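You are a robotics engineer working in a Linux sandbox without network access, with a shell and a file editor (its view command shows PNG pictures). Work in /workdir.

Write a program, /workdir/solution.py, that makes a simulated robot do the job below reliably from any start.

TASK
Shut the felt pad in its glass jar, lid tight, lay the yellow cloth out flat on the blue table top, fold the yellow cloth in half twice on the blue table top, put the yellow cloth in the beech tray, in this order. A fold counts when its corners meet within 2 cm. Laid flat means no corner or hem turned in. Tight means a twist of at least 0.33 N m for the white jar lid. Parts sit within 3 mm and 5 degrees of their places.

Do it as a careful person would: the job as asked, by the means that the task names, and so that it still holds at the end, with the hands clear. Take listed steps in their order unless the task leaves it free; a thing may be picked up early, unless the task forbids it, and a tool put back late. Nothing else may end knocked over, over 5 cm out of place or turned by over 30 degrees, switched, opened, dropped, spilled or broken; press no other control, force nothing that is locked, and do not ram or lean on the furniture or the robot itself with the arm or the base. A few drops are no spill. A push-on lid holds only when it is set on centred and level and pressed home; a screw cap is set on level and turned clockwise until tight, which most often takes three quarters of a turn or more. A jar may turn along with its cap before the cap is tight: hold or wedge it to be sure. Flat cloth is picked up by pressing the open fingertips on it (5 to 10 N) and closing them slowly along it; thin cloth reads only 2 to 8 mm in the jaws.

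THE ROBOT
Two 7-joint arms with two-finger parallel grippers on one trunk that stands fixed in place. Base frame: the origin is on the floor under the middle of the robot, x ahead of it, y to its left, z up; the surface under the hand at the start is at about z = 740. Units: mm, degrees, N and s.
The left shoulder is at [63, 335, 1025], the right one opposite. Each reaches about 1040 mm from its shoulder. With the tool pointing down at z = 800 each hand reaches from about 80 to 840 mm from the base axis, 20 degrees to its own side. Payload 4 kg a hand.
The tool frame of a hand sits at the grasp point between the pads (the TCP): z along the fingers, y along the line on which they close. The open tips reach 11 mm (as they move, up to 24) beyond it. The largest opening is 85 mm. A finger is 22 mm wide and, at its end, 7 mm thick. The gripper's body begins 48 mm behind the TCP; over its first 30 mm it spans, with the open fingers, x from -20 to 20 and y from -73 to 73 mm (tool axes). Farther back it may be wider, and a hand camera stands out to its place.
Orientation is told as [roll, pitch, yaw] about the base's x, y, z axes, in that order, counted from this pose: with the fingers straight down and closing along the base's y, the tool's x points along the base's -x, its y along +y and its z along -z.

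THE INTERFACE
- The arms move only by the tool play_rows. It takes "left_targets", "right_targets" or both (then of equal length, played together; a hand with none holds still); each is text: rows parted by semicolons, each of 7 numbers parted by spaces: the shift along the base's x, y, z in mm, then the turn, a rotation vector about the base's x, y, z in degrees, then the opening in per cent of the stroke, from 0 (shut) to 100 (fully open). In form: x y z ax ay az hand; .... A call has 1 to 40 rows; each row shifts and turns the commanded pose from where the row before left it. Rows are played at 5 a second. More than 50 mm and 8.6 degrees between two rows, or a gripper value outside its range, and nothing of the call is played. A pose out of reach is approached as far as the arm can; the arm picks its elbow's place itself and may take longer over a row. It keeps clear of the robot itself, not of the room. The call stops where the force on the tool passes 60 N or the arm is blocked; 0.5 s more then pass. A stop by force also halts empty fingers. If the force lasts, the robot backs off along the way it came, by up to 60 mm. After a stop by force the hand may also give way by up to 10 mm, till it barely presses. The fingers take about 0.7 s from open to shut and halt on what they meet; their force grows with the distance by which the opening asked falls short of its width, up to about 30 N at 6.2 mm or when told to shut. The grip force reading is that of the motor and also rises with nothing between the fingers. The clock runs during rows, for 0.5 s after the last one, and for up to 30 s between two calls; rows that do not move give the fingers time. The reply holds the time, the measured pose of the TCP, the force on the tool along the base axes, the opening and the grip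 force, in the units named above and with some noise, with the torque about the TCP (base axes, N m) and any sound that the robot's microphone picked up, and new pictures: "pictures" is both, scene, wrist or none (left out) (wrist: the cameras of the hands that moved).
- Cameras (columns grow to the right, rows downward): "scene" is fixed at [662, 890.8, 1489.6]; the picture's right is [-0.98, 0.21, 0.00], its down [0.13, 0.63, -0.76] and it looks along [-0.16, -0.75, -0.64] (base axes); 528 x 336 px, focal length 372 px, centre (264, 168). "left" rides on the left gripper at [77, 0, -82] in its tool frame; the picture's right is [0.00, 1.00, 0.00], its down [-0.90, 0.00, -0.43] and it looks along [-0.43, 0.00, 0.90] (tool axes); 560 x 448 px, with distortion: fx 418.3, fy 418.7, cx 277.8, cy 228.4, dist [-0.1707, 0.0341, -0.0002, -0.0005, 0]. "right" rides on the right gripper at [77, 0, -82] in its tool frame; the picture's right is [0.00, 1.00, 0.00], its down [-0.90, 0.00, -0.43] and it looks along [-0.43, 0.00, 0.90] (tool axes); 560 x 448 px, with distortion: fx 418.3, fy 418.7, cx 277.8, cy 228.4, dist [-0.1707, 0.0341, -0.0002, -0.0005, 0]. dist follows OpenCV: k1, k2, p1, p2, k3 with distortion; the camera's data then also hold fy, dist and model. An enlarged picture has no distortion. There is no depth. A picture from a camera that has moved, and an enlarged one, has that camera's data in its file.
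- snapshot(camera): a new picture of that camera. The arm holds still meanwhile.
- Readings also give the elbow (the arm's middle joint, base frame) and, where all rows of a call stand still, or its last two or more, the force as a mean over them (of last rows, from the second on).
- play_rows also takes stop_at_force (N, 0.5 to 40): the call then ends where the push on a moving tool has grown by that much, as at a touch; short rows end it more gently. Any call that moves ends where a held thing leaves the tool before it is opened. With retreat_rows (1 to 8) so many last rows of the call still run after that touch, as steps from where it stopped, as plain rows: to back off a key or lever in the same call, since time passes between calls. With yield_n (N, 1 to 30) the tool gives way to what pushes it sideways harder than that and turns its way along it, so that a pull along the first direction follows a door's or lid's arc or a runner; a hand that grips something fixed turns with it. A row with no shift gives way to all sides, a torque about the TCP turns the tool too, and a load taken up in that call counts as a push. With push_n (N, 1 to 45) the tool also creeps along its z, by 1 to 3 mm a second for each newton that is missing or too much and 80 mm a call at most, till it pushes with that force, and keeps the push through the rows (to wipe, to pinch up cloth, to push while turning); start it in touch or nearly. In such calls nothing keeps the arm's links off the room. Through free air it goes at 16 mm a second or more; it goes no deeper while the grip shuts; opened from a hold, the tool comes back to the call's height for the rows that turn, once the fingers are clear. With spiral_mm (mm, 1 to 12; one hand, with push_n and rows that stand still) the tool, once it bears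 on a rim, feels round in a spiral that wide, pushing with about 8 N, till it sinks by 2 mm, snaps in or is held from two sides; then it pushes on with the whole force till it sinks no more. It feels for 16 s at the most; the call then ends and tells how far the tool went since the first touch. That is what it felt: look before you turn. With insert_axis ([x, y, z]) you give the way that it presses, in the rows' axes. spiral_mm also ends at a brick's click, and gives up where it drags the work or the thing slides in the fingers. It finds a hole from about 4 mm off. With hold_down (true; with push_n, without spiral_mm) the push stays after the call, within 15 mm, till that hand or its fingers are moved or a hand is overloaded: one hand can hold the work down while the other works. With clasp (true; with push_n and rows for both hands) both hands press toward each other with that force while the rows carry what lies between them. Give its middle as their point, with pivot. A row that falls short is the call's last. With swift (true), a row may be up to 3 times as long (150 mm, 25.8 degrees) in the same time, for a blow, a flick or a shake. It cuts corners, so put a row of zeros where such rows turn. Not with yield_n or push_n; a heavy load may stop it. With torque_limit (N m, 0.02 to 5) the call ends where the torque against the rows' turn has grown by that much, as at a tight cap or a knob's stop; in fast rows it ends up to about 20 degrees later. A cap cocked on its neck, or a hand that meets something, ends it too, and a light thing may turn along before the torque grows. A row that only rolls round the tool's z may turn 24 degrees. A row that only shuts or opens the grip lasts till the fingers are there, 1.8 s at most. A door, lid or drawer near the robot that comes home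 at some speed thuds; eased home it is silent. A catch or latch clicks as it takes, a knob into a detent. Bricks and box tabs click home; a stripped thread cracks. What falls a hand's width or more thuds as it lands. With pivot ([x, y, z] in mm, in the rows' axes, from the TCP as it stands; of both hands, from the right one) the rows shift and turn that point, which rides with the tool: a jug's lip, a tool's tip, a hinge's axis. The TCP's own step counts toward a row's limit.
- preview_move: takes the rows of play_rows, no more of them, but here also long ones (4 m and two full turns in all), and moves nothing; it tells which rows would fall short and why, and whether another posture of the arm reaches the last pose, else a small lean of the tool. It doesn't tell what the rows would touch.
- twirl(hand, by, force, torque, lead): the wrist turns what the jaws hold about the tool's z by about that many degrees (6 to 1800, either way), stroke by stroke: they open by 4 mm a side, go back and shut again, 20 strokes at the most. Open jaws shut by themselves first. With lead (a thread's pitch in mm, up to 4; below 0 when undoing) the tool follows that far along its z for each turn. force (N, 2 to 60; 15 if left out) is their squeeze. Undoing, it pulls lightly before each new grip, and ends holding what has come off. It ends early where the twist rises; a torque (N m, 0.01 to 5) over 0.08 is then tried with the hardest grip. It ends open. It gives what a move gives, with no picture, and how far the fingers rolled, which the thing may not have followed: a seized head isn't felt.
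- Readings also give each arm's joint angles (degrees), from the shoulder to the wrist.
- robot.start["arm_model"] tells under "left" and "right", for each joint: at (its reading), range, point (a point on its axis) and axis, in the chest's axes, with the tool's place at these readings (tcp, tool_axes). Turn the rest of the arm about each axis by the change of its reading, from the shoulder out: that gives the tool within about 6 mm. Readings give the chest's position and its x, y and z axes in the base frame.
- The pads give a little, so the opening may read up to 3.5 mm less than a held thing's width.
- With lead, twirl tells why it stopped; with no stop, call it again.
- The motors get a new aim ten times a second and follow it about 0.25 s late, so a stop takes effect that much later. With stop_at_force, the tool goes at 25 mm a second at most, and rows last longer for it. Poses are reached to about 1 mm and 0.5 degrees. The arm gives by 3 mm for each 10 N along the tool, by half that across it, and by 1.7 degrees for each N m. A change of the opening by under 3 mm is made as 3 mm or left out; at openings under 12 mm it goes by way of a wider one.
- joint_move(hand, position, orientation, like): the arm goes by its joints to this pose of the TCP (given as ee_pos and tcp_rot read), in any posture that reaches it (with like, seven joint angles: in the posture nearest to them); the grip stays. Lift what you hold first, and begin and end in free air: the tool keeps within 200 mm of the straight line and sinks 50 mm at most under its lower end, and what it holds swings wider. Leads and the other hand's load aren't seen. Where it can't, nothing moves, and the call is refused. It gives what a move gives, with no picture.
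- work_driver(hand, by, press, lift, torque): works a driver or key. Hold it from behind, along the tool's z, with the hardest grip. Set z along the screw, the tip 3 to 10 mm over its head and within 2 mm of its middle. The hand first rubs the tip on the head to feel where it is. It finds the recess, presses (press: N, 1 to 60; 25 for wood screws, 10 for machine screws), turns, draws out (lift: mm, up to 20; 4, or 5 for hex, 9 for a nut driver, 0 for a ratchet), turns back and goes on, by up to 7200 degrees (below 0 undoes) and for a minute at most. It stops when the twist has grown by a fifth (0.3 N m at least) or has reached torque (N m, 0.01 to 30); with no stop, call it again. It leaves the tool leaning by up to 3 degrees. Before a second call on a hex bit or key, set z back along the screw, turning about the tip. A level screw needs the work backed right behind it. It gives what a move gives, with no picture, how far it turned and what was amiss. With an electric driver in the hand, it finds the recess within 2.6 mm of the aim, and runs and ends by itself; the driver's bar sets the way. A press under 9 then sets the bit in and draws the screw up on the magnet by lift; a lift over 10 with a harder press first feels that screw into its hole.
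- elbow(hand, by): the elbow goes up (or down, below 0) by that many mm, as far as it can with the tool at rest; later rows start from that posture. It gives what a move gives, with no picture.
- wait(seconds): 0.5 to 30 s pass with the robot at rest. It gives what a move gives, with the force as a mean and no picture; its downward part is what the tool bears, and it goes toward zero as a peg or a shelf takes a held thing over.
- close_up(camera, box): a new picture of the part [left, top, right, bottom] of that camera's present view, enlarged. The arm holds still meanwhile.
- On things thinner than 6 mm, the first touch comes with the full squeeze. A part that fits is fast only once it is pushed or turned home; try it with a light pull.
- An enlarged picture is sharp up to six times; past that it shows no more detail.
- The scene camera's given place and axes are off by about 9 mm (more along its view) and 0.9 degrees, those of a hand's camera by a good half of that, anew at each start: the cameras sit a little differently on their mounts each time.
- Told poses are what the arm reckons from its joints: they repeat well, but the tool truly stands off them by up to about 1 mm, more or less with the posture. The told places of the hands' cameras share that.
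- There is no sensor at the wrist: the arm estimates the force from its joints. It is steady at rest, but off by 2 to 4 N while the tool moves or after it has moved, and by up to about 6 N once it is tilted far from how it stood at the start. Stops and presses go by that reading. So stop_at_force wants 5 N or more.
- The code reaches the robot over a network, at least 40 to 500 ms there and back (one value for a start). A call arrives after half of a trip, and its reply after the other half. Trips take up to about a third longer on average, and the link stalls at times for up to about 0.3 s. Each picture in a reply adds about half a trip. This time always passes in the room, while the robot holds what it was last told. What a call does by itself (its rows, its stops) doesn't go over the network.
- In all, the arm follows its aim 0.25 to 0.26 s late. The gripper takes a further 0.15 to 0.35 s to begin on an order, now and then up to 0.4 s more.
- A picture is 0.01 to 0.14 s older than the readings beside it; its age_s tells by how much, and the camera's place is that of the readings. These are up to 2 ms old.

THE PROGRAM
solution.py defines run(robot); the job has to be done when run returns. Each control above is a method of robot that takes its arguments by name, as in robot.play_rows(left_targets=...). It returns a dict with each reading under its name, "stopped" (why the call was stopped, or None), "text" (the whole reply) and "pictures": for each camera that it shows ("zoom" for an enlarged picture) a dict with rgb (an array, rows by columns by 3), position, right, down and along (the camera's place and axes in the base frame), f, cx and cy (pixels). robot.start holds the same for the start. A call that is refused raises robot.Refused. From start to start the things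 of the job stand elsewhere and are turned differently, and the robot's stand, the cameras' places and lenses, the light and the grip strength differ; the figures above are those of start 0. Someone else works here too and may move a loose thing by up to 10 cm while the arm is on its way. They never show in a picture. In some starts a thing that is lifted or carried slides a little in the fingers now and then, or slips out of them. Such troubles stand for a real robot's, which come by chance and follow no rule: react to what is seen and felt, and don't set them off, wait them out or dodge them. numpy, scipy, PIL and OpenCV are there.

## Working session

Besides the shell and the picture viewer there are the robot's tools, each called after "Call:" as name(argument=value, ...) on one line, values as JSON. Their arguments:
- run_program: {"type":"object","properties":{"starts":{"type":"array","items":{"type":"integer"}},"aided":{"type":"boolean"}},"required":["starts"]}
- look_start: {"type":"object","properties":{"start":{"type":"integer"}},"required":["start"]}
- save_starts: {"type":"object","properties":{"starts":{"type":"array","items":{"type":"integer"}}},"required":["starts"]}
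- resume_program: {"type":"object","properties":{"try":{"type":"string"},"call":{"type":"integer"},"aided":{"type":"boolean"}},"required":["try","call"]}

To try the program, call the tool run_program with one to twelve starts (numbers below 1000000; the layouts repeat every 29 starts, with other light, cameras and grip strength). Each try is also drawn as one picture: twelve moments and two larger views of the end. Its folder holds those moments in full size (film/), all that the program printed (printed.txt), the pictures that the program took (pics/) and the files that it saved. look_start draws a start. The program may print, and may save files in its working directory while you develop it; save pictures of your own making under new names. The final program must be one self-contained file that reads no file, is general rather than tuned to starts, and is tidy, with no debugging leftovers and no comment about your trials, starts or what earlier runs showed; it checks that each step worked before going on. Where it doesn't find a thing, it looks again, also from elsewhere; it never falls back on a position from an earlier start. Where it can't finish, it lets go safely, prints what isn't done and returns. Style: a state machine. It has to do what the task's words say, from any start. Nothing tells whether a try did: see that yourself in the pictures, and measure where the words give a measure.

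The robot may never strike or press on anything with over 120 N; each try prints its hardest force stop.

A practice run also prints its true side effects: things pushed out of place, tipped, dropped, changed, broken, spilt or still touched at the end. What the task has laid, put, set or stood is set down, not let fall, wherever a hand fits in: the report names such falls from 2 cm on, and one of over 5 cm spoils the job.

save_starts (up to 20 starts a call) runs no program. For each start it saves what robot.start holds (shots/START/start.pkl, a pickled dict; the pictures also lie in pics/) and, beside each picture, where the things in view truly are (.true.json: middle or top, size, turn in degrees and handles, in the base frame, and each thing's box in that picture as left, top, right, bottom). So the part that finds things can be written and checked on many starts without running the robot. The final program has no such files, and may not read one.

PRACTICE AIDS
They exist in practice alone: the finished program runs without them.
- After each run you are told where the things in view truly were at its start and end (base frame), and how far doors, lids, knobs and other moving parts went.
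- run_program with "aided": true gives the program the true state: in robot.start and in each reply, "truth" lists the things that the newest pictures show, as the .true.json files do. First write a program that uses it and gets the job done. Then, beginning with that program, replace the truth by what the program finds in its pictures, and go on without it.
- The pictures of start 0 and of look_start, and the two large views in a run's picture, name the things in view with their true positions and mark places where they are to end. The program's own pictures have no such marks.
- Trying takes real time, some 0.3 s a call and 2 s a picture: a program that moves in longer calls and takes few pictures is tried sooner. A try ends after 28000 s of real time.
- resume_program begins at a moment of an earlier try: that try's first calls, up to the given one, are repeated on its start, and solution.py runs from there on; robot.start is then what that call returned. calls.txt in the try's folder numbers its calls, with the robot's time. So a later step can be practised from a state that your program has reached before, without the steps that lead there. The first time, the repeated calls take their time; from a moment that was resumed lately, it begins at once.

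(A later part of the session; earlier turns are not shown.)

```bash
cd /workdir && cat src/b_view.py src/c_shape.py src/e_cell.py
```

```text
# ---------------------------------------------------------------- pictures

class View:
    """A picture with its camera. `mount` corrects the told camera: a shift (mm) and a turn (degrees) in its axes."""

    def __init__(self, picture, mount=np.zeros(6), cast=(0.0, 0.0)):
        self.picture, self.cast = picture, np.array(cast, np.float32)
        told = np.array([picture["right"], picture["down"], picture["along"]], float).T
        self.position = np.asarray(picture["position"], float) + told @ mount[:3]
        self.axes = told @ cv2.Rodrigues(np.radians(mount[3:]))[0]
        self.lens = np.array([[picture["f"], 0.0, picture["cx"]], [0.0, picture.get("fy", picture["f"]), picture["cy"]],
                              [0.0, 0.0, 1.0]])
        self.distortion = np.array(picture.get("dist", np.zeros(5)), float)

    def pixels(self, points):
        """Where these points show in the picture."""
        local = (np.asarray(points, float) - self.position) @ self.axes
        plane = np.clip(local[..., :2] / np.maximum(local[..., 2:], 1e-3), -1.5, 1.5)
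        x, y, r2 = plane[..., 0], plane[..., 1], (plane ** 2).sum(-1)
        k1, k2, p1, p2, k3 = self.distortion
        scale = 1.0 + r2 * (k1 + r2 * (k2 + r2 * k3))
        bent = np.stack([x * scale + 2 * p1 * x * y + p2 * (r2 + 2 * x * x),
                         y * scale + p1 * (r2 + 2 * y * y) + 2 * p2 * x * y], -1)
        return np.where(r2[..., None] < 1.5, bent * np.diag(self.lens)[:2] + self.lens[:2, 2] - 0.5, -1e3)

    def ground(self, pixels, z):
        """Where the rays through these pixels meet the level z."""
        plane = cv2.undistortPoints(np.asarray(pixels, float).reshape(-1, 1, 2) + 0.5, self.lens, self.distortion)[:, 0]
        rays = np.column_stack([plane, np.ones(len(plane))]) @ self.axes.T
        return (self.position + rays * (z - self.position[2]) / np.minimum(rays[:, 2:], -1e-3))[:, :2]

    def sample(self, image, xy, z):
        """The image's values at a grid of places on the level z; zero where the picture ends."""
        places = np.concatenate([xy, np.full(xy.shape[:-1] + (1,), z)], -1)
        return cv2.remap(image.astype(np.float32), self.pixels(places).astype(np.float32), None, cv2.INTER_LINEAR)

    @cached_property
    def logs(self):
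        return np.log(cv2.GaussianBlur(self.picture["rgb"].astype(np.float32), (0, 0), 0.7) + 4.0)

    @cached_property
    def tints(self):
        """How red (against green) and how yellow (green against blue) each pixel is; grey has neither."""
        return -np.diff(self.logs, axis=2) - self.cast

    @cached_property
    def light(self):
        """Brightness on a log scale, counted from that of the blue top."""
        light = self.logs.mean(2)
        return light - np.median(light[self.blue] if self.blue.any() else light)

    @cached_property
    def blue(self):
        return (self.tints.sum(2) < -0.42) & (self.picture["rgb"][..., 2] > 35)

    @cached_property
    def yellow(self):
        red, yellow = self.tints.transpose(2, 0, 1)
        return (yellow > 0.22) & (red < 0.42 * yellow) & (red > -0.05) & (self.light > -1.3)

    @cached_property
    def wooden(self):
        red, yellow = self.tints.transpose(2, 0, 1)
        return (yellow > 0.18) & (red >= 0.42 * yellow) & (self.light > -1.0)

    @cached_property
    def orange(self):
        return self.wooden & (self.tints.sum(2) > 0.68)

    @cached_property
    def white(self):
        return (np.abs(self.tints).max(2) < 0.14) & (self.light > 0.1)

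    @cached_property
    def hidden(self):
        """Where the black fingers or the picture's border hide the top."""
        grey = (np.abs(self.tints).max(2) < 0.2) & (self.light < 0.3)
        grey = ndimage.binary_opening(grey, iterations=2)
        labels = ndimage.label(grey)[0]
        hidden = np.isin(labels, labels[-3][labels[-3] > 0])
        hidden[[0, -1]] = hidden[:, [0, -1]] = True
        return hidden

    def colour_cast(self):
        """The camera's cast, told by the blue top; None if too little of it shows."""
        if self.blue.sum() < 6000:
            return None
        return self.cast + np.median(self.tints[self.blue], axis=0) - BLUE_TINTS


def blobs(mask, least=20):
    """The outlines of a mask's patches in pixels, the largest first."""
    outlines = cv2.findContours(mask.astype(np.uint8), cv2.RETR_EXTERNAL, cv2.CHAIN_APPROX_NONE)[0]
    return [outline[:, 0] for outline in sorted(outlines, key=cv2.contourArea, reverse=True)
            if cv2.contourArea(outline) >= least]


@dataclass(frozen=True)
class Disc:
    """A round thing: the level at which it is looked for and its radius there, its outer radius and its height,
    the TCP's level for gripping it, and the opening asked for then."""
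    name: str
    level: float
    mark: float
    radius: float
    height: float
    grip: float
    squeeze: float


JAR = Disc("jar", TOP + 60.0, 25.3, 29.0, 60.0, TOP + 48.0, 0.0)
PAD = Disc("pad", TOP + 14.0, 17.0, 17.0, 24.0, TOP + 37.0, 27.0)
LID = Disc("lid", TOP + 13.5, 29.0, 29.3, 14.0, TOP + 23.0, 0.0)
SHUT_JAR = Disc("shut jar", TOP + 63.0, 29.0, 29.3, 66.0, TOP + 48.0, 0.0)
SHOWN = {JAR: 0.36, PAD: 0.3, LID: 0.5, SHUT_JAR: 0.5}  # the least score of a thing that is there


def find_disc(view, disc, table, near=None, within=130.0, least=1.0):
    """The middle of the jar's dark rim, the white lid or the orange pad, and how well it shows (0 to 1).
    The part `least` of it has to be in the picture."""
    step, area = (1.0, table) if near is None else (0.5, Patch(near, table.u, np.full(2, within)))
    xy = area.grid(step, 45.0)
    r = np.hypot(*np.meshgrid(*[np.arange(-44.0, 44.1, step)] * 2)).astype(np.float32)
    if disc is JAR:
        size = int(9 / step) | 1
        lines = cv2.morphologyEx(view.sample(view.light, xy, disc.level), cv2.MORPH_BLACKHAT, np.ones((size, size)))
        image, inner = np.clip(lines / 0.35, 0.0, 1.0), np.exp(-((r - disc.mark) / 1.2) ** 2)
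        outer = ((np.abs(r - disc.mark) > 4.0) & (np.abs(r - disc.mark) < 9.0)).astype(np.float32)
    else:
        image = view.sample(view.orange if disc is PAD else view.white, xy, disc.level)
        inner, outer = (r < disc.mark).astype(np.float32), ((r > disc.mark) & (r < disc.mark + 12.0)).astype(np.float32)
    shown = view.sample(np.ones(view.light.shape), xy, disc.level)
    means = [cv2.filter2D(image, -1, part) / np.maximum(cv2.filter2D(shown, -1, part), least * part.sum())
             for part in (inner, outer)]
    score = means[0] - means[1]
    score[(np.abs(table.local(xy)) > table.half - 8.0).any(-1) | (np.abs(area.local(xy)) > area.half).any(-1)] = 0.0
    best = np.unravel_index(score.argmax(), score.shape)
    weights = np.clip(score - 0.9 * score[best], 0.0, None) * (np.linalg.norm(xy - xy[best], axis=-1) < 12.0) + 1e-12
    return (xy * weights[..., None]).sum((0, 1)) / weights.sum(), float(score[best])


def find_tray(view, table):
    """The tray by its rim, or None if it does not show whole."""
    xy = table.grid(2.0, 30.0)
    wood = ndimage.binary_fill_holes(view.sample(view.wooden, xy, TRAY_RIM) > 0.5)
    found = blobs(cv2.morphologyEx(wood.astype(np.uint8), cv2.MORPH_OPEN,
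                                   cv2.getStructuringElement(cv2.MORPH_ELLIPSE, (31, 31))))
    tray = Patch.around(xy[found[0][:, 1], found[0][:, 0]]) if found else None
    return replace(tray, half=TRAY_HALF) if tray and np.abs(tray.half - TRAY_HALF).max() < 15.0 else None


@dataclass
class Corner:
    """A place on the cloth's outline to take it by: the way along the line to be held, the way into the cloth,
    and the best angle between the latter and the line on which the fingers close. The fingers stand `inset` along
    that line, the outer one `outer` into the cloth. An `exact` pinch can't be turned or shifted to fit."""
    point: np.ndarray
    along: np.ndarray
    inward: np.ndarray
    angle: float = 0.0
    inset: float = 9.0
    outer: float = 7.0
    exact: bool = False


@dataclass
class Outline:
    """The cloth's outline, anticlockwise at steps of 2 mm, and whether all of it showed."""
    points: np.ndarray
    whole: bool = True

    @staticmethod
    def through(points, whole=True):
        points = np.vstack([points, points[:1]])
        lengths = np.concatenate([[0.0], np.cumsum(np.linalg.norm(np.diff(points, axis=0), axis=1))])
        marks = np.arange(0.0, lengths[-1], 2.0)
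        return Outline(np.column_stack([np.interp(marks, lengths, points[:, k]) for k in (0, 1)]), whole)

    @staticmethod
    def find(view, table, level=TOP + 2.0):
        xy = table.grid(1.0, 60.0)
        yellow = ndimage.binary_closing(view.yellow, iterations=2)
        yellow &= ndimage.binary_dilation(ndimage.binary_erosion(yellow, iterations=2), iterations=5)
        found = blobs(view.sample(yellow, xy, level) > 0.5, least=2500)
        if not found:
            return None
        rows, columns = found[0][::-1, 1], found[0][::-1, 0]
        hidden = view.sample(ndimage.binary_dilation(view.hidden, iterations=3), xy[rows, columns][None], level)[0] > 0
        on_top = (np.abs(table.local(xy[rows, columns])) < table.half - 8.0).all(1)
        points = ndimage.gaussian_filter1d(xy[rows, columns], 1.2, axis=0, mode="wrap")
        return Outline.through(points, not (hidden & on_top).any())

    @property
    def share(self):
        """The part of the cloth's full area that the outline encloses."""
        return cv2.contourArea(self.points.astype(np.float32)) / CLOTH.prod()

    @property
    def middle(self):
        moments = cv2.moments(self.points.astype(np.float32))
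        return np.array([moments["m10"], moments["m01"]]) / moments["m00"]

    def depth(self, xy):
        """How far inside of the outline a place lies."""
        return cv2.pointPolygonTest(self.points.astype(np.float32), (float(xy[0]), float(xy[1])), True)

    def stretch(self, index, sense, start, end):
        """The points from start to end mm on from the index, forward (sense 1) or back (sense -1)."""
        return self.points[(index + sense * np.arange(int(start / 2), int(end / 2) + 1)) % len(self.points)]

    def way(self, index, sense, start=6.0, end=36.0):
        """The way that the outline takes from the index."""
        run = self.stretch(index, sense, start, end)
        return unit(run[len(run) // 2:].mean(0) - run[:len(run) // 2].mean(0))

    def angle(self, index):
        """The inner angle of the outline at the index."""
        return (bearing(self.way(index, -1)) - bearing(self.way(index, 1))) % 360.0

    def tips(self):
        """The indices of the outline's outer corners."""
        before, after = self.points - np.roll(self.points, 7, 0), np.roll(self.points, -7, 0) - self.points
        turns = wrap(np.degrees(np.arctan2(after[:, 1], after[:, 0]) - np.arctan2(before[:, 1], before[:, 0])))
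        return np.flatnonzero((turns > 26.0) & (turns == ndimage.maximum_filter1d(turns, 17, mode="wrap")))

    def straight(self, index, sense):
        """For how many mm the outline runs on from the index without a bend."""
        run = self.stretch(index, sense, 0.0, 410.0) - self.points[index]
        bows = np.abs(run @ left_of(units(run).T)) * (np.arange(len(run))[:, None] <= np.arange(len(run)))
        bent = bows.max(0) > 4.0 + 0.035 * np.linalg.norm(run, axis=1)
        return 2.0 * (np.argmax(bent) - 1 if bent.any() else len(run) - 1)

    def corner(self, first, second):
        """The corner that points out between two ways at right angles, by the stretches of outline next to it."""
        index = int((self.points @ (first + second)).argmax())
        near = self.stretch(index, 1, -40.0, 40.0)
        return first * np.percentile(near @ first, 88) + second * np.percentile(near @ second, 88)

    def corners(self):
        """The four corners of a roughly square-cornered outline, anticlockwise, starting with a long side."""
        box = Patch.around(self.points)
        return np.array([self.corner(box.u * i, box.v * j) for i, j in ((-1, -1), (1, -1), (1, 1), (-1, 1))])


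def sides_of(corners):
    return np.linalg.norm(np.roll(corners, -1, 0) - corners, axis=1)


def side_corners(corners, k):
    """The two corners of the side from the k-th corner of a rectangle to the next."""
    along = unit(corners[(k + 1) % 4] - corners[k])
    return [Corner(corners[k], along, left_of(along)), Corner(corners[(k + 1) % 4], -along, left_of(along))]


# ---------------------------------------------------------------- looking about

def view_offers(side, target, distance, spin=0.0, aim=(17.0, 0.0), slant=0.0):
    """Poses from which the hand's camera sees the target, as nearly `slant` from straight above as may be."""
    way = azimuth(side, target)
    for angle in np.arange(-16.0, 57.0, 8.0):
        down, out = ray(angle)
        lean = ray(way) * angle + turned(np.array(aim), way + spin)
        if norm(lean) < 66.0:
            yield Pose(target - distance * at(ray(way) * out, -down), way + spin, lean, abs(angle - slant)).carrying(CAMERA)


class Cell:
    """The arms and cameras, and what is known of the top and the things on it."""

    def __init__(self, robot):
        self.arms = Arms(robot)
        self.mounts = {camera: np.zeros(6) for camera in SIDES + ("scene",)}
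        self.casts = {camera: np.zeros(2) for camera in self.mounts}
        self.top = self.tray = self.outline = None
        self.blue, self.places = [], {}

    def table(self, without=(), cloth=False):
        """The top with the things that the hands have to keep off."""
        things = [[*xy, TOP + disc.height, disc.radius] for disc, xy in self.places.items() if disc not in without]
        if self.tray:
            rim = Outline.through(replace(self.tray, half=self.tray.half - 4.0).corners).points[::8]
            things += [[*xy, TRAY_RIM, 7.0] for xy in rim]
        if cloth and self.outline:
            spots = np.vstack([self.outline.points[::7], Patch.around(self.outline.points).grid(25.0).reshape(-1, 2)])
            depths = [self.outline.depth(xy) for xy in spots]
            things += [[*xy, TOP + min(25.0 + 1.2 * depth, 85.0), min(depth, 17.0) + 1.0]
                       for xy, depth in zip(spots, depths) if depth > -1.0]
        return replace(self.top, things=np.reshape(things, (-1, 4)))

    def nearer(self, xy):
        return min(SIDES, key=lambda side: norm(xy - SHOULDER[side][:2]))

    def view(self, camera):
        """The camera's picture from the newest reply, or else a new one."""
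        picture = (self.arms.reply.get("pictures") or {}).get(camera)
        if picture is None:
            picture = self.arms.call("snapshot", camera=camera)["pictures"][camera]
        cast = View(picture, cast=self.casts[camera]).colour_cast()
        if cast is not None:
            self.casts[camera] = cast
        return View(picture, self.mounts[camera], self.casts[camera])

    def travel(self, goals, gap=STROKE, pictures="none"):
        """Takes empty hands to their goals by way of free air; a hand without a goal is sent to rest."""
        away = [side for side in SIDES if side not in goals and norm(self.arms.pose(side).p - self.top.rest(side).p) > 20.0]
        ways = {side: [Step(self.top.clear(self.arms.pose(side))), Step(self.top.clear(goal), gap), Step(goal), Step(rows=2)]
                for side, goal in goals.items()}
        if away:
            self.arms.go({side: [Step(self.top.clear(self.arms.pose(side))), Step(self.top.rest(side), STROKE)] for side in away},
                         tolerance=15.0)
        if ways:
            self.arms.go(ways, pictures=pictures)

    def look(self, side, target, distance, **how):
        """The view of a hand's camera on the target from this far."""
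        pose = self.table().first(side, view_offers(side, target, distance, **how))
        if pose is None or pose.p[2] < TOP + 110.0:
            raise Trouble("a place can't be looked at")
        self.travel({side: pose}, pictures="wrist")
        return self.view(side)

    def find_top(self):
        """A first idea of the blue top, from the fixed camera; the arms may hide parts of it, each time others."""
        view = self.view("scene")
        self.blue += [view.ground(blob, TOP) for blob in blobs(ndimage.binary_opening(view.blue), least=600)[:2]]
        if not self.blue:
            raise Trouble("the blue top does not show")
        fits = (Table.around(np.vstack(parts)) for count in (1, 2, 3) for parts in itertools.combinations(self.blue, count))
        self.top = min(fits, key=lambda top: norm(top.half - TOP_HALF))

    def survey(self, shift=0.0):
        """Looks over the whole top, and measures it and the tray. Returns the views."""
        views = []
        for part in (0.5, 0.0, -0.55):
            xy = self.top.point(part * self.top.half[0] + shift, 0.0)
            views.append(self.look(self.nearer(xy), at(xy, TOP), 620.0, slant=8.0 + abs(shift) / 8.0))
        edges = [view.ground(blob, TOP) for view in views for blob in blobs(ndimage.binary_opening(view.blue, iterations=2), 1500)]
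        self.top = Table.around(np.vstack([edge for edge in edges if self.top.margin(edge.mean(0)) > 0.0]))
        self.tray = next(filter(None, (find_tray(view, self.top) for view in views)), self.tray)
        outlines = list(filter(None, (Outline.find(view, self.top) for view in views)))
        self.outline = max(outlines, key=lambda outline: (outline.whole, outline.share), default=None)
        return views

    def search(self, discs):
        """Looks for these things all over the top, from other places each time, till all have shown."""
        for shift in (0.0, -110.0, 110.0):
            views = self.survey(shift)
            found = {disc: max((find_disc(view, disc, self.top) for view in views), key=lambda hit: hit[1]) for disc in discs}
            self.places = {disc: xy for disc, (xy, score) in found.items() if score > SHOWN[disc]}
            if len(self.places) == len(discs) and self.tray:
                return True
        return False

    def spot(self, disc, view, within=130.0, least=1.0):
        """Looks for the thing near its last place; notes and returns how far it has gone, or raises Trouble."""
        xy, score = find_disc(view, disc, self.top, self.places[disc], within, least)
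        if score < SHOWN[disc]:
            raise Trouble(f"the {disc.name} does not show where it was")
        gone, self.places[disc] = norm(xy - self.places[disc]), xy
        return gone

    def calibrate(self, side, known):
        """Finds how the hand's camera truly sits, from views of the jar's rim; `known`: the jar's place is known well."""
        sights = []
        for distance, spin_by, aim in ((520.0, 0.0, (12.0, 20.0)), (520.0, 0.0, (12.0, -20.0)), (230.0, -60.0, (8.0, -12.0)),
                                       (230.0, 0.0, (34.0, 0.0)), (230.0, 60.0, (8.0, 12.0))):
            for further in (0.0, 70.0, 140.0, 210.0):
                pose = self.table().first(side, view_offers(side, at(self.places[JAR], JAR.level), distance + further, spin_by, aim))
                if pose and pose.p[2] > TOP + 125.0:
                    self.travel({side: pose}, pictures="wrist")
                    view = self.view(side)
                    xy, score = find_disc(view, JAR, self.top, self.places[JAR], 40.0)
                    if score > SHOWN[JAR]:
                        sights.append((view.picture, view.pixels(at(xy, JAR.level)), 0.5 + (distance + further) / 700.0))
                    break

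        def misfit(x):
            misses = [(View(picture, x[:6]).ground(pixel, JAR.level)[0] - self.places[JAR] - x[6:]) / spread
                      for picture, pixel, spread in sights]
            return np.concatenate(misses + [x[:3] / 4.0, x[3:6] / 0.4, x[6:] / (1.0 if known else 30.0)])

        fit = least_squares(misfit, np.zeros(8))
        if len(sights) < 3 or np.abs(fit.fun[:-8]).max() > 3.5:
            raise Trouble(f"the views of the jar from the {side} hand do not agree")
        self.mounts[side], self.places[JAR] = fit.x[:6], self.places[JAR] + fit.x[6:]

    def look_at_cloth(self, near):
        """The cloth's whole outline, seen from above; it is looked for round `near` first."""
        side, best = self.nearer(near), None
        for hand, distance, spin_by in ((side, 620.0, 0.0), (side, 680.0, 0.0), (side, 680.0, 40.0), (OTHER[side], 680.0, 0.0)):
            outline = Outline.find(self.look(hand, at(near, TOP), distance, spin=spin_by, aim=(20.0, 0.0), slant=8.0), self.top)
            if outline:
                best, near = outline, Patch.around(outline.points).centre
                if outline.whole:
                    break
        if best is None:
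            self.survey()
            best = self.outline
        if best is None:
            raise Trouble("the cloth does not show")
        self.outline = best
        return best

    def let_go(self):
        """Sets down whatever the hands may hold, opens them and takes them up."""
        arms = self.arms
        shut = [side for side in SIDES if arms.asked[side] < arms.gap(side) - 1.0]
        if shut and self.top:
            inward = max(60.0 - self.top.half[1] - self.top.local(arms.pose(side).p)[1] for side in shut)
            if inward > 45.0:
                arms.play({side: [Step(arms.pose(side).shifted(at(self.top.v * (inward + 60.0), 0.0)), speed=100.0)] for side in shut})
            for side in shut:
                pose = arms.pose(side)
                arms.play({side: [Step(pose.raised(min(0.0, TOP + 27.0 - pose.p[2])), speed=100.0)]}, stop_at_force=7.0)
        arms.play({side: [Step(gap=min(STROKE, max(arms.gap(side) + 22.0, PINCH)), rows=5, ramp=True)] for side in SIDES})
        low = [side for side in SIDES if arms.pose(side).p[2] < TRAVEL]
        if low:
            arms.play({side: [Step(arms.pose(side).shifted(-45.0 * arms.pose(side).axes[:, 2] + 10.0 * UP), speed=100.0),
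                              Step(arms.pose(side).shifted(-45.0 * arms.pose(side).axes[:, 2] + 110.0 * UP))] for side in low})
```

```bash
cd /workdir && cat src/f_jar.py src/h_job.py src/dev.py
```

```text
# ---------------------------------------------------------------- the jar

ON_RIM = TOP + 76.0  # the TCP's level when the lid that it holds sits level on the jar
ON_LID = TOP + 73.0  # and for gripping the lid once it is screwed down


class JarWork:
    """One hand, the worker, moves the round things; the other holds the jar while its lid is tightened."""

    def __init__(self, cell):
        self.cell, self.arms = cell, cell.arms
        self.hand = cell.nearer(np.mean(list(cell.places.values()), axis=0))

    def grips(self, disc, xy, tilts, z=None):
        """The best pose for the worker on a round thing at xy, leaning only about the line on which the fingers close."""
        way = azimuth(self.hand, xy)
        offers = [Pose(at(xy, (z or disc.grip) + 11.0 * abs(ray(tilt)[1]) * (disc is LID)), way + spin_by,
                       ray(way + spin_by) * tilt, 3.0 * abs(tilt) + abs(spin_by) / 30.0)
                  for spin_by in range(-135, 136, 15) for tilt in tilts]
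        return self.cell.table((disc,), cloth=True).first(self.hand, offers, opening(disc))

    def take(self, disc, tilts=(0.0,)):
        """Grips the thing, after a last look from just above it."""
        cell, side = self.cell, self.hand
        for _ in range(4):
            pose = self.grips(disc, cell.places[disc], tilts)
            if pose is None:
                raise Trouble(f"the {disc.name} can't be gripped where it is")
            cell.travel({side: pose.raised(95.0)}, pictures="wrist")
            if cell.spot(disc, cell.view(side)) > 8.0:
                continue
            pose = replace(pose, p=at(cell.places[disc], pose.p[2]))
            self.arms.go({side: [Step(pose.raised(TOP + disc.height + 28.0 - pose.p[2]), opening(disc), rows=3), Step(rows=2)]},
                         pictures="wrist")
            if cell.spot(disc, cell.view(side)) < 7.0:
                break
        else:
            raise Trouble(f"the {disc.name} does not keep still")
        if self.arms.play({side: [Step(pose, speed=100.0)]}, stop_at_force=8.0) or self.arms.pose(side).p[2] > pose.p[2] + 2.5:
            raise Trouble(f"the fingers met something on the way to the {disc.name}")
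        self.arms.play({side: [Step(gap=disc.squeeze, rows=5, ramp=True), Step(rows=2)]})
        self.check_hold(disc)

    def check_hold(self, disc):
        if not disc.squeeze + 1.0 < self.arms.gap(self.hand) < 2.0 * disc.radius + 4.0 or (
                self.arms.gap(self.hand) < 1.5 * disc.radius):
            raise Trouble(f"the {disc.name} is not in the fingers")

    def heights(self, disc, points):
        """How far the thing has to be lifted at each of the points to clear the others."""
        things = self.cell.table((disc,), cloth=True).things
        near = cdist(points, things[:, :2]) < things[:, 3] + disc.radius + 22.0
        return np.where(near, things[:, 2] - TOP + 14.0, 8.0).max(1, initial=8.0)

    def carry(self, disc, goal, pictures="none"):
        """Takes the held thing to the goal, no higher than it has to be."""
        side, start = self.hand, self.arms.pose(self.hand)
        parts = np.linspace(0.0, 1.0, 2 + int(norm(goal.p[:2] - start.p[:2]) / 22.0))
        points = start.p[:2] + parts[:, None] * (goal.p[:2] - start.p[:2])
        lifts = ndimage.maximum_filter1d(self.heights(disc, points), 3)
        steps = []
        for part, xy, lift in zip(parts, points, lifts):
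            heading = azimuth(side, xy) + spin(side, start) + part * (spin(side, goal) - spin(side, start))
            steps.append(Step(Pose(at(xy, start.p[2] + lift), heading, turned(start.lean, heading - start.heading)), speed=150.0))
        self.arms.go({side: steps + [Step(goal, speed=150.0), Step(rows=2)]}, pictures=pictures)
        self.check_hold(disc)

    def set_down(self, disc, xy):
        """Carries the held thing to xy and stands it on the top."""
        side, held = self.hand, self.arms.pose(self.hand)
        goal = self.grips(disc, xy, (held.lean @ ray(held.heading),))
        if goal is None:
            raise Trouble(f"the {disc.name} can't be set down")
        self.carry(disc, goal.raised(8.0))
        self.arms.play({side: [Step(goal.raised(-1.5), speed=60.0)]}, stop_at_force=6.0)
        self.cell.places[disc] = xy
        self.release(disc)

    def release(self, disc):
        self.arms.play({self.hand: [Step(gap=opening(disc), rows=5, ramp=True), Step(rows=1),
                                    Step(self.arms.pose(self.hand).raised(95.0), speed=150.0)]})

    def spots(self, disc, wish):
        """Free places on the top for the thing, in the order of the wish, and of the way there being low and short."""
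        cell, here = self.cell, self.cell.places[disc]
        things = cell.table((disc,), cloth=True).things
        spots = cell.top.grid(20.0, -disc.radius - 10.0).reshape(-1, 2)
        room = (cdist(spots, things[:, :2]) - things[:, 3]).min(1, initial=500.0) - disc.radius
        spots = spots[(room > 28.0) & np.array([cell.tray.margin(xy) < 0.0 for xy in spots])]
        climbs = [self.heights(disc, np.linspace(here, xy, 12)[2:]).max() for xy in spots]
        return spots[np.argsort([wish(xy) + 0.3 * norm(xy - here) + 4.0 * climb for xy, climb in zip(spots, climbs)])]

    def move(self, disc, fits, wish=lambda xy: 0.0):
        """Moves the thing to the best free place that fits. Tells whether there was one."""
        pose = self.grips(disc, self.cell.places[disc], TILTS)
        if pose is None:
            return False
        tilt = pose.lean @ ray(pose.heading)
        xy = next((xy for xy in self.spots(disc, wish) if fits(xy) and self.grips(disc, xy, (tilt,))), None)
        if xy is None:
            return False
        self.take(disc, (tilt,))
        self.set_down(disc, xy)
        return True

    def fetch(self, disc):
        """Brings the thing to where it can be gripped from straight above, if it isn't there. Tells whether it is now."""
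        def upright(xy):
            return self.grips(disc, xy, (0.0,)) is not None

        return upright(self.cell.places[disc]) or self.move(disc, upright, lambda xy: 8.0 * strain(self.hand, xy))

    def holding(self, xy):
        """Poses for tightening a jar at xy: the worker's on the lid, and the other hand's round the glass; or None."""
        holder, way = OTHER[self.hand], azimuth(OTHER[self.hand], xy)
        if strain(self.hand, xy) > 6.0 or strain(holder, xy) > 66.0 or self.cell.top.local(xy)[1] > self.cell.top.half[1] - 135.0:
            return None
        table = self.cell.table(tuple(self.cell.places), cloth=True)
        for off in (0.0, 12.0, -12.0, 24.0, -24.0, 36.0, -36.0, 48.0, -48.0):
            heading = way + off
            hold = Pose(at(xy - 6.0 * ray(heading), TOP + 32.0), heading, ray(heading) * 71.0)
            turns = [Pose(at(xy, ON_LID), heading + k) for k in (-24.0, 0.0, 24.0)]
            way_in = [hold, hold.shifted(-35.0 * hold.axes[:, 2]), backed_off(hold), backed_off(hold).raised(110.0)]
            (holds, low), (_, high) = table.possible(holder, way_in, STROKE), table.possible(self.hand, turns, STROKE)
            if len(holds) == len(way_in) and len(high) == len(turns) and arm_gaps(low, high, tips=False).min() > 0.0:
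                return turns[1], hold
        return None

    def stand_jar(self, jar):
        """Sees to it that the jar stands where both hands can work on it. Tells whether it does."""
        return bool(self.holding(self.cell.places[jar])) or self.move(jar, self.holding)

    def bring_over_jar(self, disc, z, spin_by):
        """Carries the held thing to just short of the jar, looks where that stands, and returns the pose over it."""
        cell, side = self.cell, self.hand
        way = azimuth(side, cell.places[JAR])
        offers = [Pose(at(cell.places[JAR] - 85.0 * ray(way + turn), disc.grip + 16.0), way + turn, cost=abs(turn - spin_by))
                  for turn in range(-135, 136, 15)]
        table = cell.table((disc,), cloth=True)
        peek = next(filter(None, (table.first(side, [pose.raised(lift) for pose in offers
                                                     if self.heights(disc, pose.p[None, :2])[0] <= lift + 16.0], 2.0 * disc.radius)
                                  for lift in (0.0, 60.0, 90.0))), None)
        if peek is None:
            raise Trouble("there is no room beside the jar")
        self.carry(disc, peek, pictures="wrist")
        xy, score = find_disc(cell.view(side), JAR, cell.top, cell.places[JAR], 22.0, least=0.4)
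        if score < SHOWN[JAR]:
            self.give_up(disc, "the jar is not where it was")
        cell.places[JAR] = xy
        over = replace(peek, p=at(cell.places[JAR], z))
        self.arms.go({side: [Step(peek.raised(max(0.0, disc.grip + 72.0 - peek.p[2])), speed=150.0),
                             Step(over.raised(max(disc.grip + 72.0, peek.p[2]) - z), speed=150.0), Step(rows=2)]}, pictures="wrist")
        return over

    def give_up(self, disc, why):
        """Stands the held thing on the top again, well away from the jar."""
        side, jar = self.hand, self.cell.places[JAR]
        self.cell.places[disc] = self.arms.pose(side).p[:2]
        spots = self.spots(disc, lambda xy: 8.0 * strain(side, xy) + 2.0 * max(0.0, 165.0 - norm(xy - jar)))
        self.set_down(disc, next(xy for xy in spots if self.grips(disc, xy, (0.0,))))
        raise Trouble(why)

    def pad_is_in(self):
        places = self.cell.places
        return norm(places[PAD] - places[JAR]) < 16.0

    def put_pad_in(self):
        """The fingers are too wide for the jar's mouth, so they let go of the pad at the rim."""
        cell, side = self.cell, self.hand
        self.take(PAD)
        over = self.bring_over_jar(PAD, TOP + 83.0, 0.0)
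        if find_disc(cell.view(side), JAR, cell.top, cell.places[JAR], 4.0)[1] < 0.4 * SHOWN[JAR]:
            self.give_up(PAD, "the jar is not under the pad")
        self.arms.play({side: [Step(over, speed=100.0)]}, stop_at_force=6.0)
        self.arms.play({side: [Step(gap=46.0, rows=4, ramp=True), Step(rows=2), Step(self.arms.pose(side).raised(60.0))]})
        cell.places[PAD] = cell.places[JAR]
        view = cell.look(side, at(cell.places[JAR], JAR.level), 240.0)
        cell.spot(JAR, view)
        cell.spot(PAD, view)

    def screw_lid_on(self):
        """Sets the lid on level and turns it clockwise till the jar turns along."""
        cell, arms, side = self.cell, self.arms, self.hand
        self.take(LID)
        over = self.bring_over_jar(LID, ON_RIM, 90.0)
        touched = arms.play({side: [Step(over.raised(-5.0), speed=60.0)]}, stop_at_force=6.0)
        if arms.pose(side).p[2] > ON_RIM + 2.0:
            arms.play({side: [Step(rows=3)]}, push_n=8.0, spiral_mm=4.0)
        if not touched or arms.pose(side).p[2] > ON_RIM + 2.5:
            arms.go({side: [Step(over.raised(25.0), speed=100.0)]})
            self.give_up(LID, "the lid did not sit level on the jar")
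        cell.places = {SHUT_JAR: cell.places[JAR]}
        way, left_to_turn = azimuth(side, over.p), 430.0
        while left_to_turn > 20.0:
            pose = arms.pose(side)
            turn = min(left_to_turn, spin(side, pose) + 140.0)
            stopped = arms.play({side: [Step(replace(pose, heading=pose.heading - turn))]}, push_n=10.0, torque_limit=0.45)
            left_to_turn = 0.0 if stopped else left_to_turn - turn
            if left_to_turn > 20.0:
                again = Pose(at(arms.pose(side).p, ON_LID + 1.0), way + min(140.0, left_to_turn - 130.0))
                arms.play({side: [Step(gap=74.0, rows=4, ramp=True), Step(rows=1)]})
                arms.go({side: [Step(again), Step(gap=0.0, rows=4, ramp=True), Step(rows=2)]})
        self.release(LID)

    def tighten(self, twist):
        """Turns the lid stroke by stroke, with the jar held, till it resists. Tells whether it does."""
        cell, arms, side, holder = self.cell, self.arms, self.hand, OTHER[self.hand]
        on_lid, hold = self.holding(cell.places[SHUT_JAR])
        cell.travel({side: on_lid.raised(130.0).shifted(at(-40.0 * ray(on_lid.heading), 0.0))})
        arms.swing(holder, backed_off(hold).raised(110.0))
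        arms.go({holder: [Step(backed_off(hold), STROKE, speed=150.0)]})
        before = cell.places[SHUT_JAR]
        try:
            if cell.spot(SHUT_JAR, cell.view(side)) > 12.0:
                raise Trouble("the jar has been moved")
            on_lid, hold = (pose.shifted(at(cell.places[SHUT_JAR] - before, 0.0)) for pose in (on_lid, hold))
            if arms.play({holder: [Step(hold, speed=100.0)]}, stop_at_force=9.0):
                raise Trouble("the holding hand met something")
            arms.play({holder: [Step(gap=0.0, rows=6, ramp=True), Step(rows=2)]})
            if not 52.0 < arms.gap(holder) < 62.0:
                raise Trouble("the jar is not in the holding hand")
            return self.strokes(on_lid, twist)
        finally:
            arms.play({side: [Step(gap=STROKE, rows=4, ramp=True), Step(on_lid.raised(130.0), speed=150.0)]})
            arms.play({holder: [Step(gap=STROKE, rows=5, ramp=True), Step(rows=1), Step(backed_off(hold), speed=100.0),
                                Step(backed_off(hold).raised(110.0))]})
            arms.swing(holder, cell.top.rest(holder))

    def strokes(self, on_lid, twist):
        """The lid is tight when two strokes in a row meet this twist at once."""
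        arms, side = self.arms, self.hand
        first, last = (replace(on_lid, heading=on_lid.heading + turn) for turn in (22.0, -22.0))
        arms.go({side: [Step(first.raised(130.0), 74.0), Step(first.raised(25.0))]})
        if arms.play({side: [Step(first, speed=100.0)]}, stop_at_force=8.0):
            raise Trouble("the fingers met something on the way to the lid")
        firm = 0
        for _ in range(14):
            arms.play({side: [Step(gap=0.0, rows=4, ramp=True), Step(rows=3)]})
            self.check_hold(LID)
            stopped = arms.play({side: [Step(last, rows=14)]}, torque_limit=twist) or ""
            firm = firm + 1 if "torque" in stopped and abs(wrap(arms.pose(side).heading - first.heading)) < 14.0 else 0
            if firm == 2:
                return True
            arms.go({side: [Step(gap=74.0, rows=4, ramp=True), Step(rows=1), Step(first)]})
        return False

    def park(self):
        """Stands the shut jar at the left end of the top, out of the cloth's way."""
        top = self.cell.top

        def at_end(xy):
            return top.local(xy)[0] < 55.0 - top.half[0]

        if at_end(self.cell.places[SHUT_JAR]):
            return True
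        for tilt in TILTS[::2]:
            xy = next((xy for xy in self.spots(SHUT_JAR, lambda xy: -0.5 * abs(top.local(xy)[1]))
                       if at_end(xy) and self.grips(SHUT_JAR, xy, (tilt,))), None)
            if xy is not None and self.grips(SHUT_JAR, self.cell.places[SHUT_JAR], (tilt,)):
                self.take(SHUT_JAR, (tilt,))
                self.set_down(SHUT_JAR, xy)
                return True
        return False


TILTS = (0.0, 5.0, 10.0, 15.0, 20.0, 25.0, 30.0, 35.0, 40.0)


def opening(disc):
    return min(2.0 * disc.radius + 20.0, STROKE)


def backed_off(pose):
    return pose.shifted(-70.0 * pose.axes[:, 2])


# ---------------------------------------------------------------- the job

class Job:
    """The state machine. Each state does one step, checks it, and names the next state."""

    TRIES = {"begin": 3, "search": 8, "calibrate": 4, "stand_jar": 8, "free_things": 4, "pad": 8, "lid": 8, "tighten": 5,
             "park": 4, "flatten": 30, "second_fold": 8, "stow": 6}

    def __init__(self, robot):
        self.cell = Cell(robot)
        self.cloth = ClothWork(self.cell)
        self.jar = None
        self.calibrated = []
        self.tries = dict.fromkeys(self.TRIES, 0)
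        self.to_do = ["the pad is not in the jar", "the lid is not tight", "the cloth has not lain flat",
                      "the cloth is not folded twice", "the cloth is not in the tray"]

    def run(self, state="begin"):
        while state and self.tries[state] < self.TRIES[state]:
            self.tries[state] += 1
            try:
                state = getattr(self, state)()
            except Trouble as trouble:
                print(f"{state}: {trouble}")
                self.make_safe()
                state = self.after_trouble(state)
        self.make_safe()
        print("Not done: " + "; ".join(self.to_do) if self.to_do else "The job is done.")

    def make_safe(self):
        try:
            self.cell.let_go()
        except Trouble as trouble:
            print(f"letting go: {trouble}")

    def after_trouble(self, state):
        if state in ("calibrate", "stand_jar", "free_things", "pad", "lid", "tighten", "park"):
            return "search"
        return state

    def done(self, text):
        if text in self.to_do:
            self.to_do.remove(text)

    def begin(self):
        self.cell.find_top()
        for side in sorted(SIDES, key=lambda side: -abs(self.cell.top.rest(side).heading)):
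            self.cell.arms.swing(side, self.cell.top.rest(side))
        self.cell.find_top()
        return "search"

    def search(self):
        cell = self.cell
        shut = SHUT_JAR in cell.places
        if not cell.search((SHUT_JAR,) if shut else (JAR, PAD, LID)):
            raise Trouble("not all the things show")
        self.jar = self.jar or JarWork(cell)
        if shut:
            return "tighten" if "the lid is not tight" in self.to_do else "park"
        return "calibrate" if not self.calibrated else "stand_jar"

    def calibrate(self):
        side = OTHER[self.jar.hand] if self.calibrated else self.jar.hand
        self.cell.calibrate(side, known=bool(self.calibrated))
        self.calibrated.append(side)
        return "pad" if len(self.calibrated) == 2 else "stand_jar"

    def stand_jar(self):
        if not self.jar.stand_jar(JAR):
            return "free_things"
        return "pad" if len(self.calibrated) == 2 else "calibrate"

    def free_things(self):
        outline = self.cloth.look()
        self.cloth.shove(outline)
        return "search"

    def pad(self):
        if not self.jar.pad_is_in():
            if not self.jar.fetch(PAD):
                return "free_things"
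            self.jar.put_pad_in()
            return "pad"
        self.done("the pad is not in the jar")
        del self.cell.places[PAD]
        return "lid"

    def lid(self):
        if not self.jar.fetch(LID):
            return "free_things"
        self.jar.screw_lid_on()
        return "tighten"

    def tighten(self):
        if not self.jar.stand_jar(SHUT_JAR):
            return "free_things"
        if not self.jar.tighten(0.6 if self.tries["tighten"] < 3 else 0.48):
            return "tighten"
        self.done("the lid is not tight")
        return "park"

    def park(self):
        return "flatten" if self.jar.park() else "free_things"

    def flatten(self):
        outline = self.cloth.look()
        if is_flat(outline) and self.cell.top.margin(outline.points) > 0.0:
            self.done("the cloth has not lain flat")
            if self.cloth.fold(outline, (0, 1), look_ahead=True, bias=1.2):
                return "second_fold"
        elif outline.share > 0.8 and self.cloth.trail is not None and self.cloth.pull(outline):
            return "flatten"
        self.cloth.spread_out(outline)
        return "flatten"

    def second_fold(self):
        outline = self.cloth.look()
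        if fold_miss(outline, *self.cloth.size) > 40.0 or not self.cloth.fold(outline, (0,), look_ahead=False, bias=3.0):
            return "flatten"
        return "stow"

    def stow(self):
        outline = self.cloth.look()
        if fold_miss(outline, *self.cloth.size) > 40.0:
            return "flatten"
        self.done("the cloth is not folded twice")
        self.cloth.stow(outline)
        self.cloth.look()
        self.done("the cloth is not in the tray")
        return None


def run(robot):
    Job(robot).run()


# ================================================================ dev only
import os, time, json, pickle, sys, traceback
LOG = open('log.txt', 'w')
START = int(os.path.basename(os.getcwd()).split('start')[-1]) if 'start' in os.path.basename(os.getcwd()) else -1
np.set_printoptions(precision=1, suppress=True, linewidth=200)
def log(*a): print(*a, file=LOG, flush=True)
class Enough(BaseException): pass
class Spy:
    def __init__(s, robot):
        s._r = robot; s.start = robot.start; s.Refused = robot.Refused; s.n = 0; s.truth = {}; s.t0 = time.time(); s.clock = 0
        s._see(robot.start)
    def _see(s, r):
        for x in r.get('truth') or []: s.truth[x['name']] = x
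    def __getattr__(s, name):
        def f(**k):
            s.n += 1
            who = '<'.join([fr.name for fr in traceback.extract_stack()[::-1] if fr.name not in ('f', 'w', 'call', 'play', 'go', '<listcomp>', '<dictcomp>')][:2])
            opt = {a: b for a, b in k.items() if not a.endswith('_targets') and (a, b) != ('pictures', 'none') and a != 'insert_axis'}
            try: r = getattr(s._r, name)(**k)
            except s.Refused as e:
                log(f'[{s.n}] {name} {who} {opt} REFUSED {e}'); s.n -= 1; raise
            s._see(r); s.clock = r.get('clock') or s.clock
            hands = [h for h in SIDES if h + '_targets' in k or k.get('hand') == h]
            n = max([k[h + '_targets'].count(';') + 1 for h in SIDES if h + '_targets' in k], default=0)
            o = f"[{s.n}] {r.get('clock')}s {name if name != 'play_rows' else str(n) + 'r'} {who} {opt if opt and name != 'joint_move' else ''}"
            if 'left_ee_pos' in r:
                for h in hands:
                    P = read_pose(r, h)
                    o += f" |{h[0]} {P.p} h{P.heading:.0f} l{P.lean.round().astype(int)} F{np.array(r[h+'_contact_force'])} Mz{r[h+'_moment'][2]} gap {r[h+'_finger_gap']}/{r[h+'_grasp_force']:.0f}"
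            extra = [l for l in r['text'].split('\n') if l.strip() and not l.startswith(('left_', 'right_', 'clock', 'chest', 'taken')) and 'joints allow' not in l]
            if extra and name not in ('snapshot', 'close_up'): o += '\n      ! ' + ' | '.join(extra)[:260]
            log(o)
            return r
        return f
SPY = None; REC = []; JOB = None
LIMIT = float(os.environ.get('LIMIT', 0)) or None
def tcloth():
    c = SPY.truth.get('yellow cloth')
    if not c: return None
    q = np.array(c['own_corners']); d = cdist(q, q)
    return f"open {c['lies_open']} top {c['top_z']} q {q.astype(int).tolist()} sides {[int(d[i, (i + 1) % 4]) for i in range(4)]} diag {int(d[0, 2])},{int(d[1, 3])}"
def tthing(n):
    t = SPY.truth.get(n)
    return t and f"{n[-3:]} {t['centre']} yaw {t['yaw']} tilt {t['tilt']}"
NAMES = {'jar': 'glass jar', 'pad': 'felt pad', 'lid': 'white jar lid', 'shut jar': 'white jar lid'}
def hook(owner, name, after=None, before=None):
    f = owner[name] if isinstance(owner, dict) else getattr(owner, name)
    def w(*a, **k):
        if before: before(*a, **k)
        r = f(*a, **k)
        if after: after(r, *a, **k)
        return r
    if isinstance(owner, dict): owner[name] = w
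    else: setattr(owner, name, w)
def rec(kind, **k):
    REC.append(dict(kind=kind, n=SPY.n, clock=SPY.clock, truth=dict(SPY.truth), **k)); pickle.dump(REC, open('rec.pkl', 'wb'))
def err(disc, xy):
    t = SPY.truth.get(NAMES[disc.name]); return t and (xy - np.array(t['centre'][:2]))
LAST = {}
def _view(r, cell, cam): LAST['view'] = dict(picture=r.picture, mount=cell.mounts[cam].copy(), cast=np.array(cell.casts[cam]), cam=cam)
def _look(o, cloth):
    c = o.corners(); T = cloth.cell.top
    log(f'  LOOK share {o.share:.3f} whole {o.whole} flat {is_flat(o)} sides {sides_of(c).round()} miss {cloth.size and round(fold_miss(o, *cloth.size))} TRUE', tcloth())
    px = View(LAST['view']['picture'], LAST['view']['mount']).pixels(np.column_stack([o.points, np.full(len(o.points), TOP)]))
    box = np.clip([*px.min(0) - 25, *px.max(0) + 25], 0, [560, 448, 560, 448]).astype(int).tolist()
    zoom = SPY.close_up(camera=LAST['view']['cam'], box=box)['pictures']['zoom']
    rec('look', zoom=zoom, points=o.points, view=LAST['view'], top=(T.centre, T.u, T.half), trail=cloth.trail, size=cloth.size)
def _pinch(cloth, p):
    T = cloth.cell.top; fold = not next(iter(p.carry.holds.values())).gather
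    log('  PLAN', f"fold {fold} span {p.carry.span:.0f}->{p.lay.span} cost {p.cost:.0f} turn {p.carry.turn:.0f} way {wrap(bearing(p.lane.way)-bearing(T.u)):.0f} edge {T.local(p.lane.edge).astype(int)}",
        ' '.join(f"{s[0]}{T.local(h.point).astype(int)} cl{wrap(bearing(h.closing)-bearing(T.u)):.0f} tilt{norm(h.lean):.0f}" for s, h in p.carry.holds.items()))
    rec('plan', holds={s: (h.point, h.closing) for s, h in p.carry.holds.items()}, edge=p.lane.edge, way=p.lane.way, fold=fold, span=p.lay.span, cost=p.cost, turn=p.carry.turn)
BASE = 0
def plain(x):
    import dataclasses
    if isinstance(x, Disc): return ('Disc', x.name)
    if dataclasses.is_dataclass(x): return ('DC', type(x).__name__, {f.name: plain(getattr(x, f.name)) for f in dataclasses.fields(x)})
    if isinstance(x, dict): return {plain(k): plain(v) for k, v in x.items()}
    return x
def fancy(x):
    if isinstance(x, tuple) and len(x) and isinstance(x[0], str) and x[0] == 'Disc': return {d.name: d for d in SHOWN}[x[1]]
    if isinstance(x, tuple) and len(x) and isinstance(x[0], str) and x[0] == 'DC': return globals()[x[1]](**fancy(x[2]))
    if isinstance(x, dict): return {fancy(k): fancy(v) for k, v in x.items()}
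    return x
STATES = {}
def save_state(job, name):
    import copy
    own = lambda o, skip: {k: v for k, v in vars(o).items() if k not in skip}
    STATES[SPY.n + BASE] = copy.deepcopy(plain(dict(state=name, cell=own(job.cell, ('arms',)), asked=job.cell.arms.asked, hand=job.jar and job.jar.hand,
                         cloth=own(job.cloth, ('cell', 'arms')), job=own(job, ('cell', 'cloth', 'jar')))))
    pickle.dump(STATES, open('states.pkl', 'wb'))
def load_state(robot, run, n):
    global BASE
    BASE = n; S = fancy(pickle.load(open(f'/workdir/runs/{run}/states.pkl', 'rb'))[n]); job = Job(robot)
    vars(job.cell).update(S['cell']); vars(job.cloth).update(S['cloth']); vars(job).update(S['job']); job.cell.arms.asked = S['asked']
    job.tries = dict.fromkeys(Job.TRIES, 0)
    if S['hand']: job.jar = JarWork(job.cell); job.jar.hand = S['hand']
    return job, S['state']
def _state(name):
    def before(job):
        log(f'STATE {name} n={SPY.n + BASE} t={SPY.clock} real={time.time() - SPY.t0:.0f}')
        save_state(job, name)
        if STOP(name, SPY.clock): raise Enough()
    return before
STOP = lambda name, clock: clock > 660
for _n in Job.TRIES:
    if hasattr(Job, _n): hook(Job, _n, before=_state(_n))
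hook(Cell, 'view', _view)
hook(Cell, 'search', lambda r, c, discs: log('  SEARCH', r, 'top', c.top.centre, f'{bearing(c.top.u):.1f}', c.top.half, 'tray', c.tray and (c.tray.centre, round(bearing(c.tray.u))), (SPY.truth.get('beech tray') or {}).get('centre'), (SPY.truth.get('beech tray') or {}).get('yaw'), {d.name: err(d, xy) for d, xy in c.places.items()}))
hook(globals(), 'find_disc', lambda r, v, d, t, near=None, within=130., least=1.: within < 30 and log(f'  DISC {d.name} within {within} score {r[1]:.2f} err', err(d, r[0])))
hook(Cell, 'spot', lambda r, c, d, *a: log(f'  SPOT {d.name} gone {r:.1f} err', err(d, c.places[d]), *[tthing(n) for n in ('glass jar', 'white jar lid') if d is SHUT_JAR]))
hook(Cell, 'calibrate', lambda r, c, side, known: log('  CAL', side, c.mounts[side][:3], np.array2string(c.mounts[side][3:], precision=2), 'err', err(JAR, c.places[JAR])))
hook(ClothWork, 'look', _look)
hook(ClothWork, 'pinch', before=_pinch)
hook(ClothWork, 'pull', lambda r, c, o: log('  PULL', r))
def _follow(r, c, route, speed, pictures='none'):
    if PEEK and (c.size or not c.arms.asked): SPY.snapshot(camera='scene'); log('     now', tcloth())
PEEK = True
hook(ClothWork, 'follow', _follow)
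_print = print
def print(*a, **k):
    _print(*a, **k)
    if 'file' not in k: _print('PRINT', *a, file=LOG, flush=True)
_run = run
def main(robot): _run(robot)
def run(robot):
    global SPY
    SPY = Spy(robot)
    try: main(SPY)
    except Enough: log('ENOUGH')
    except Exception: log(traceback.format_exc()); print('EXC')
    log('END', SPY.clock, f'real {time.time() - SPY.t0:.0f}')
```

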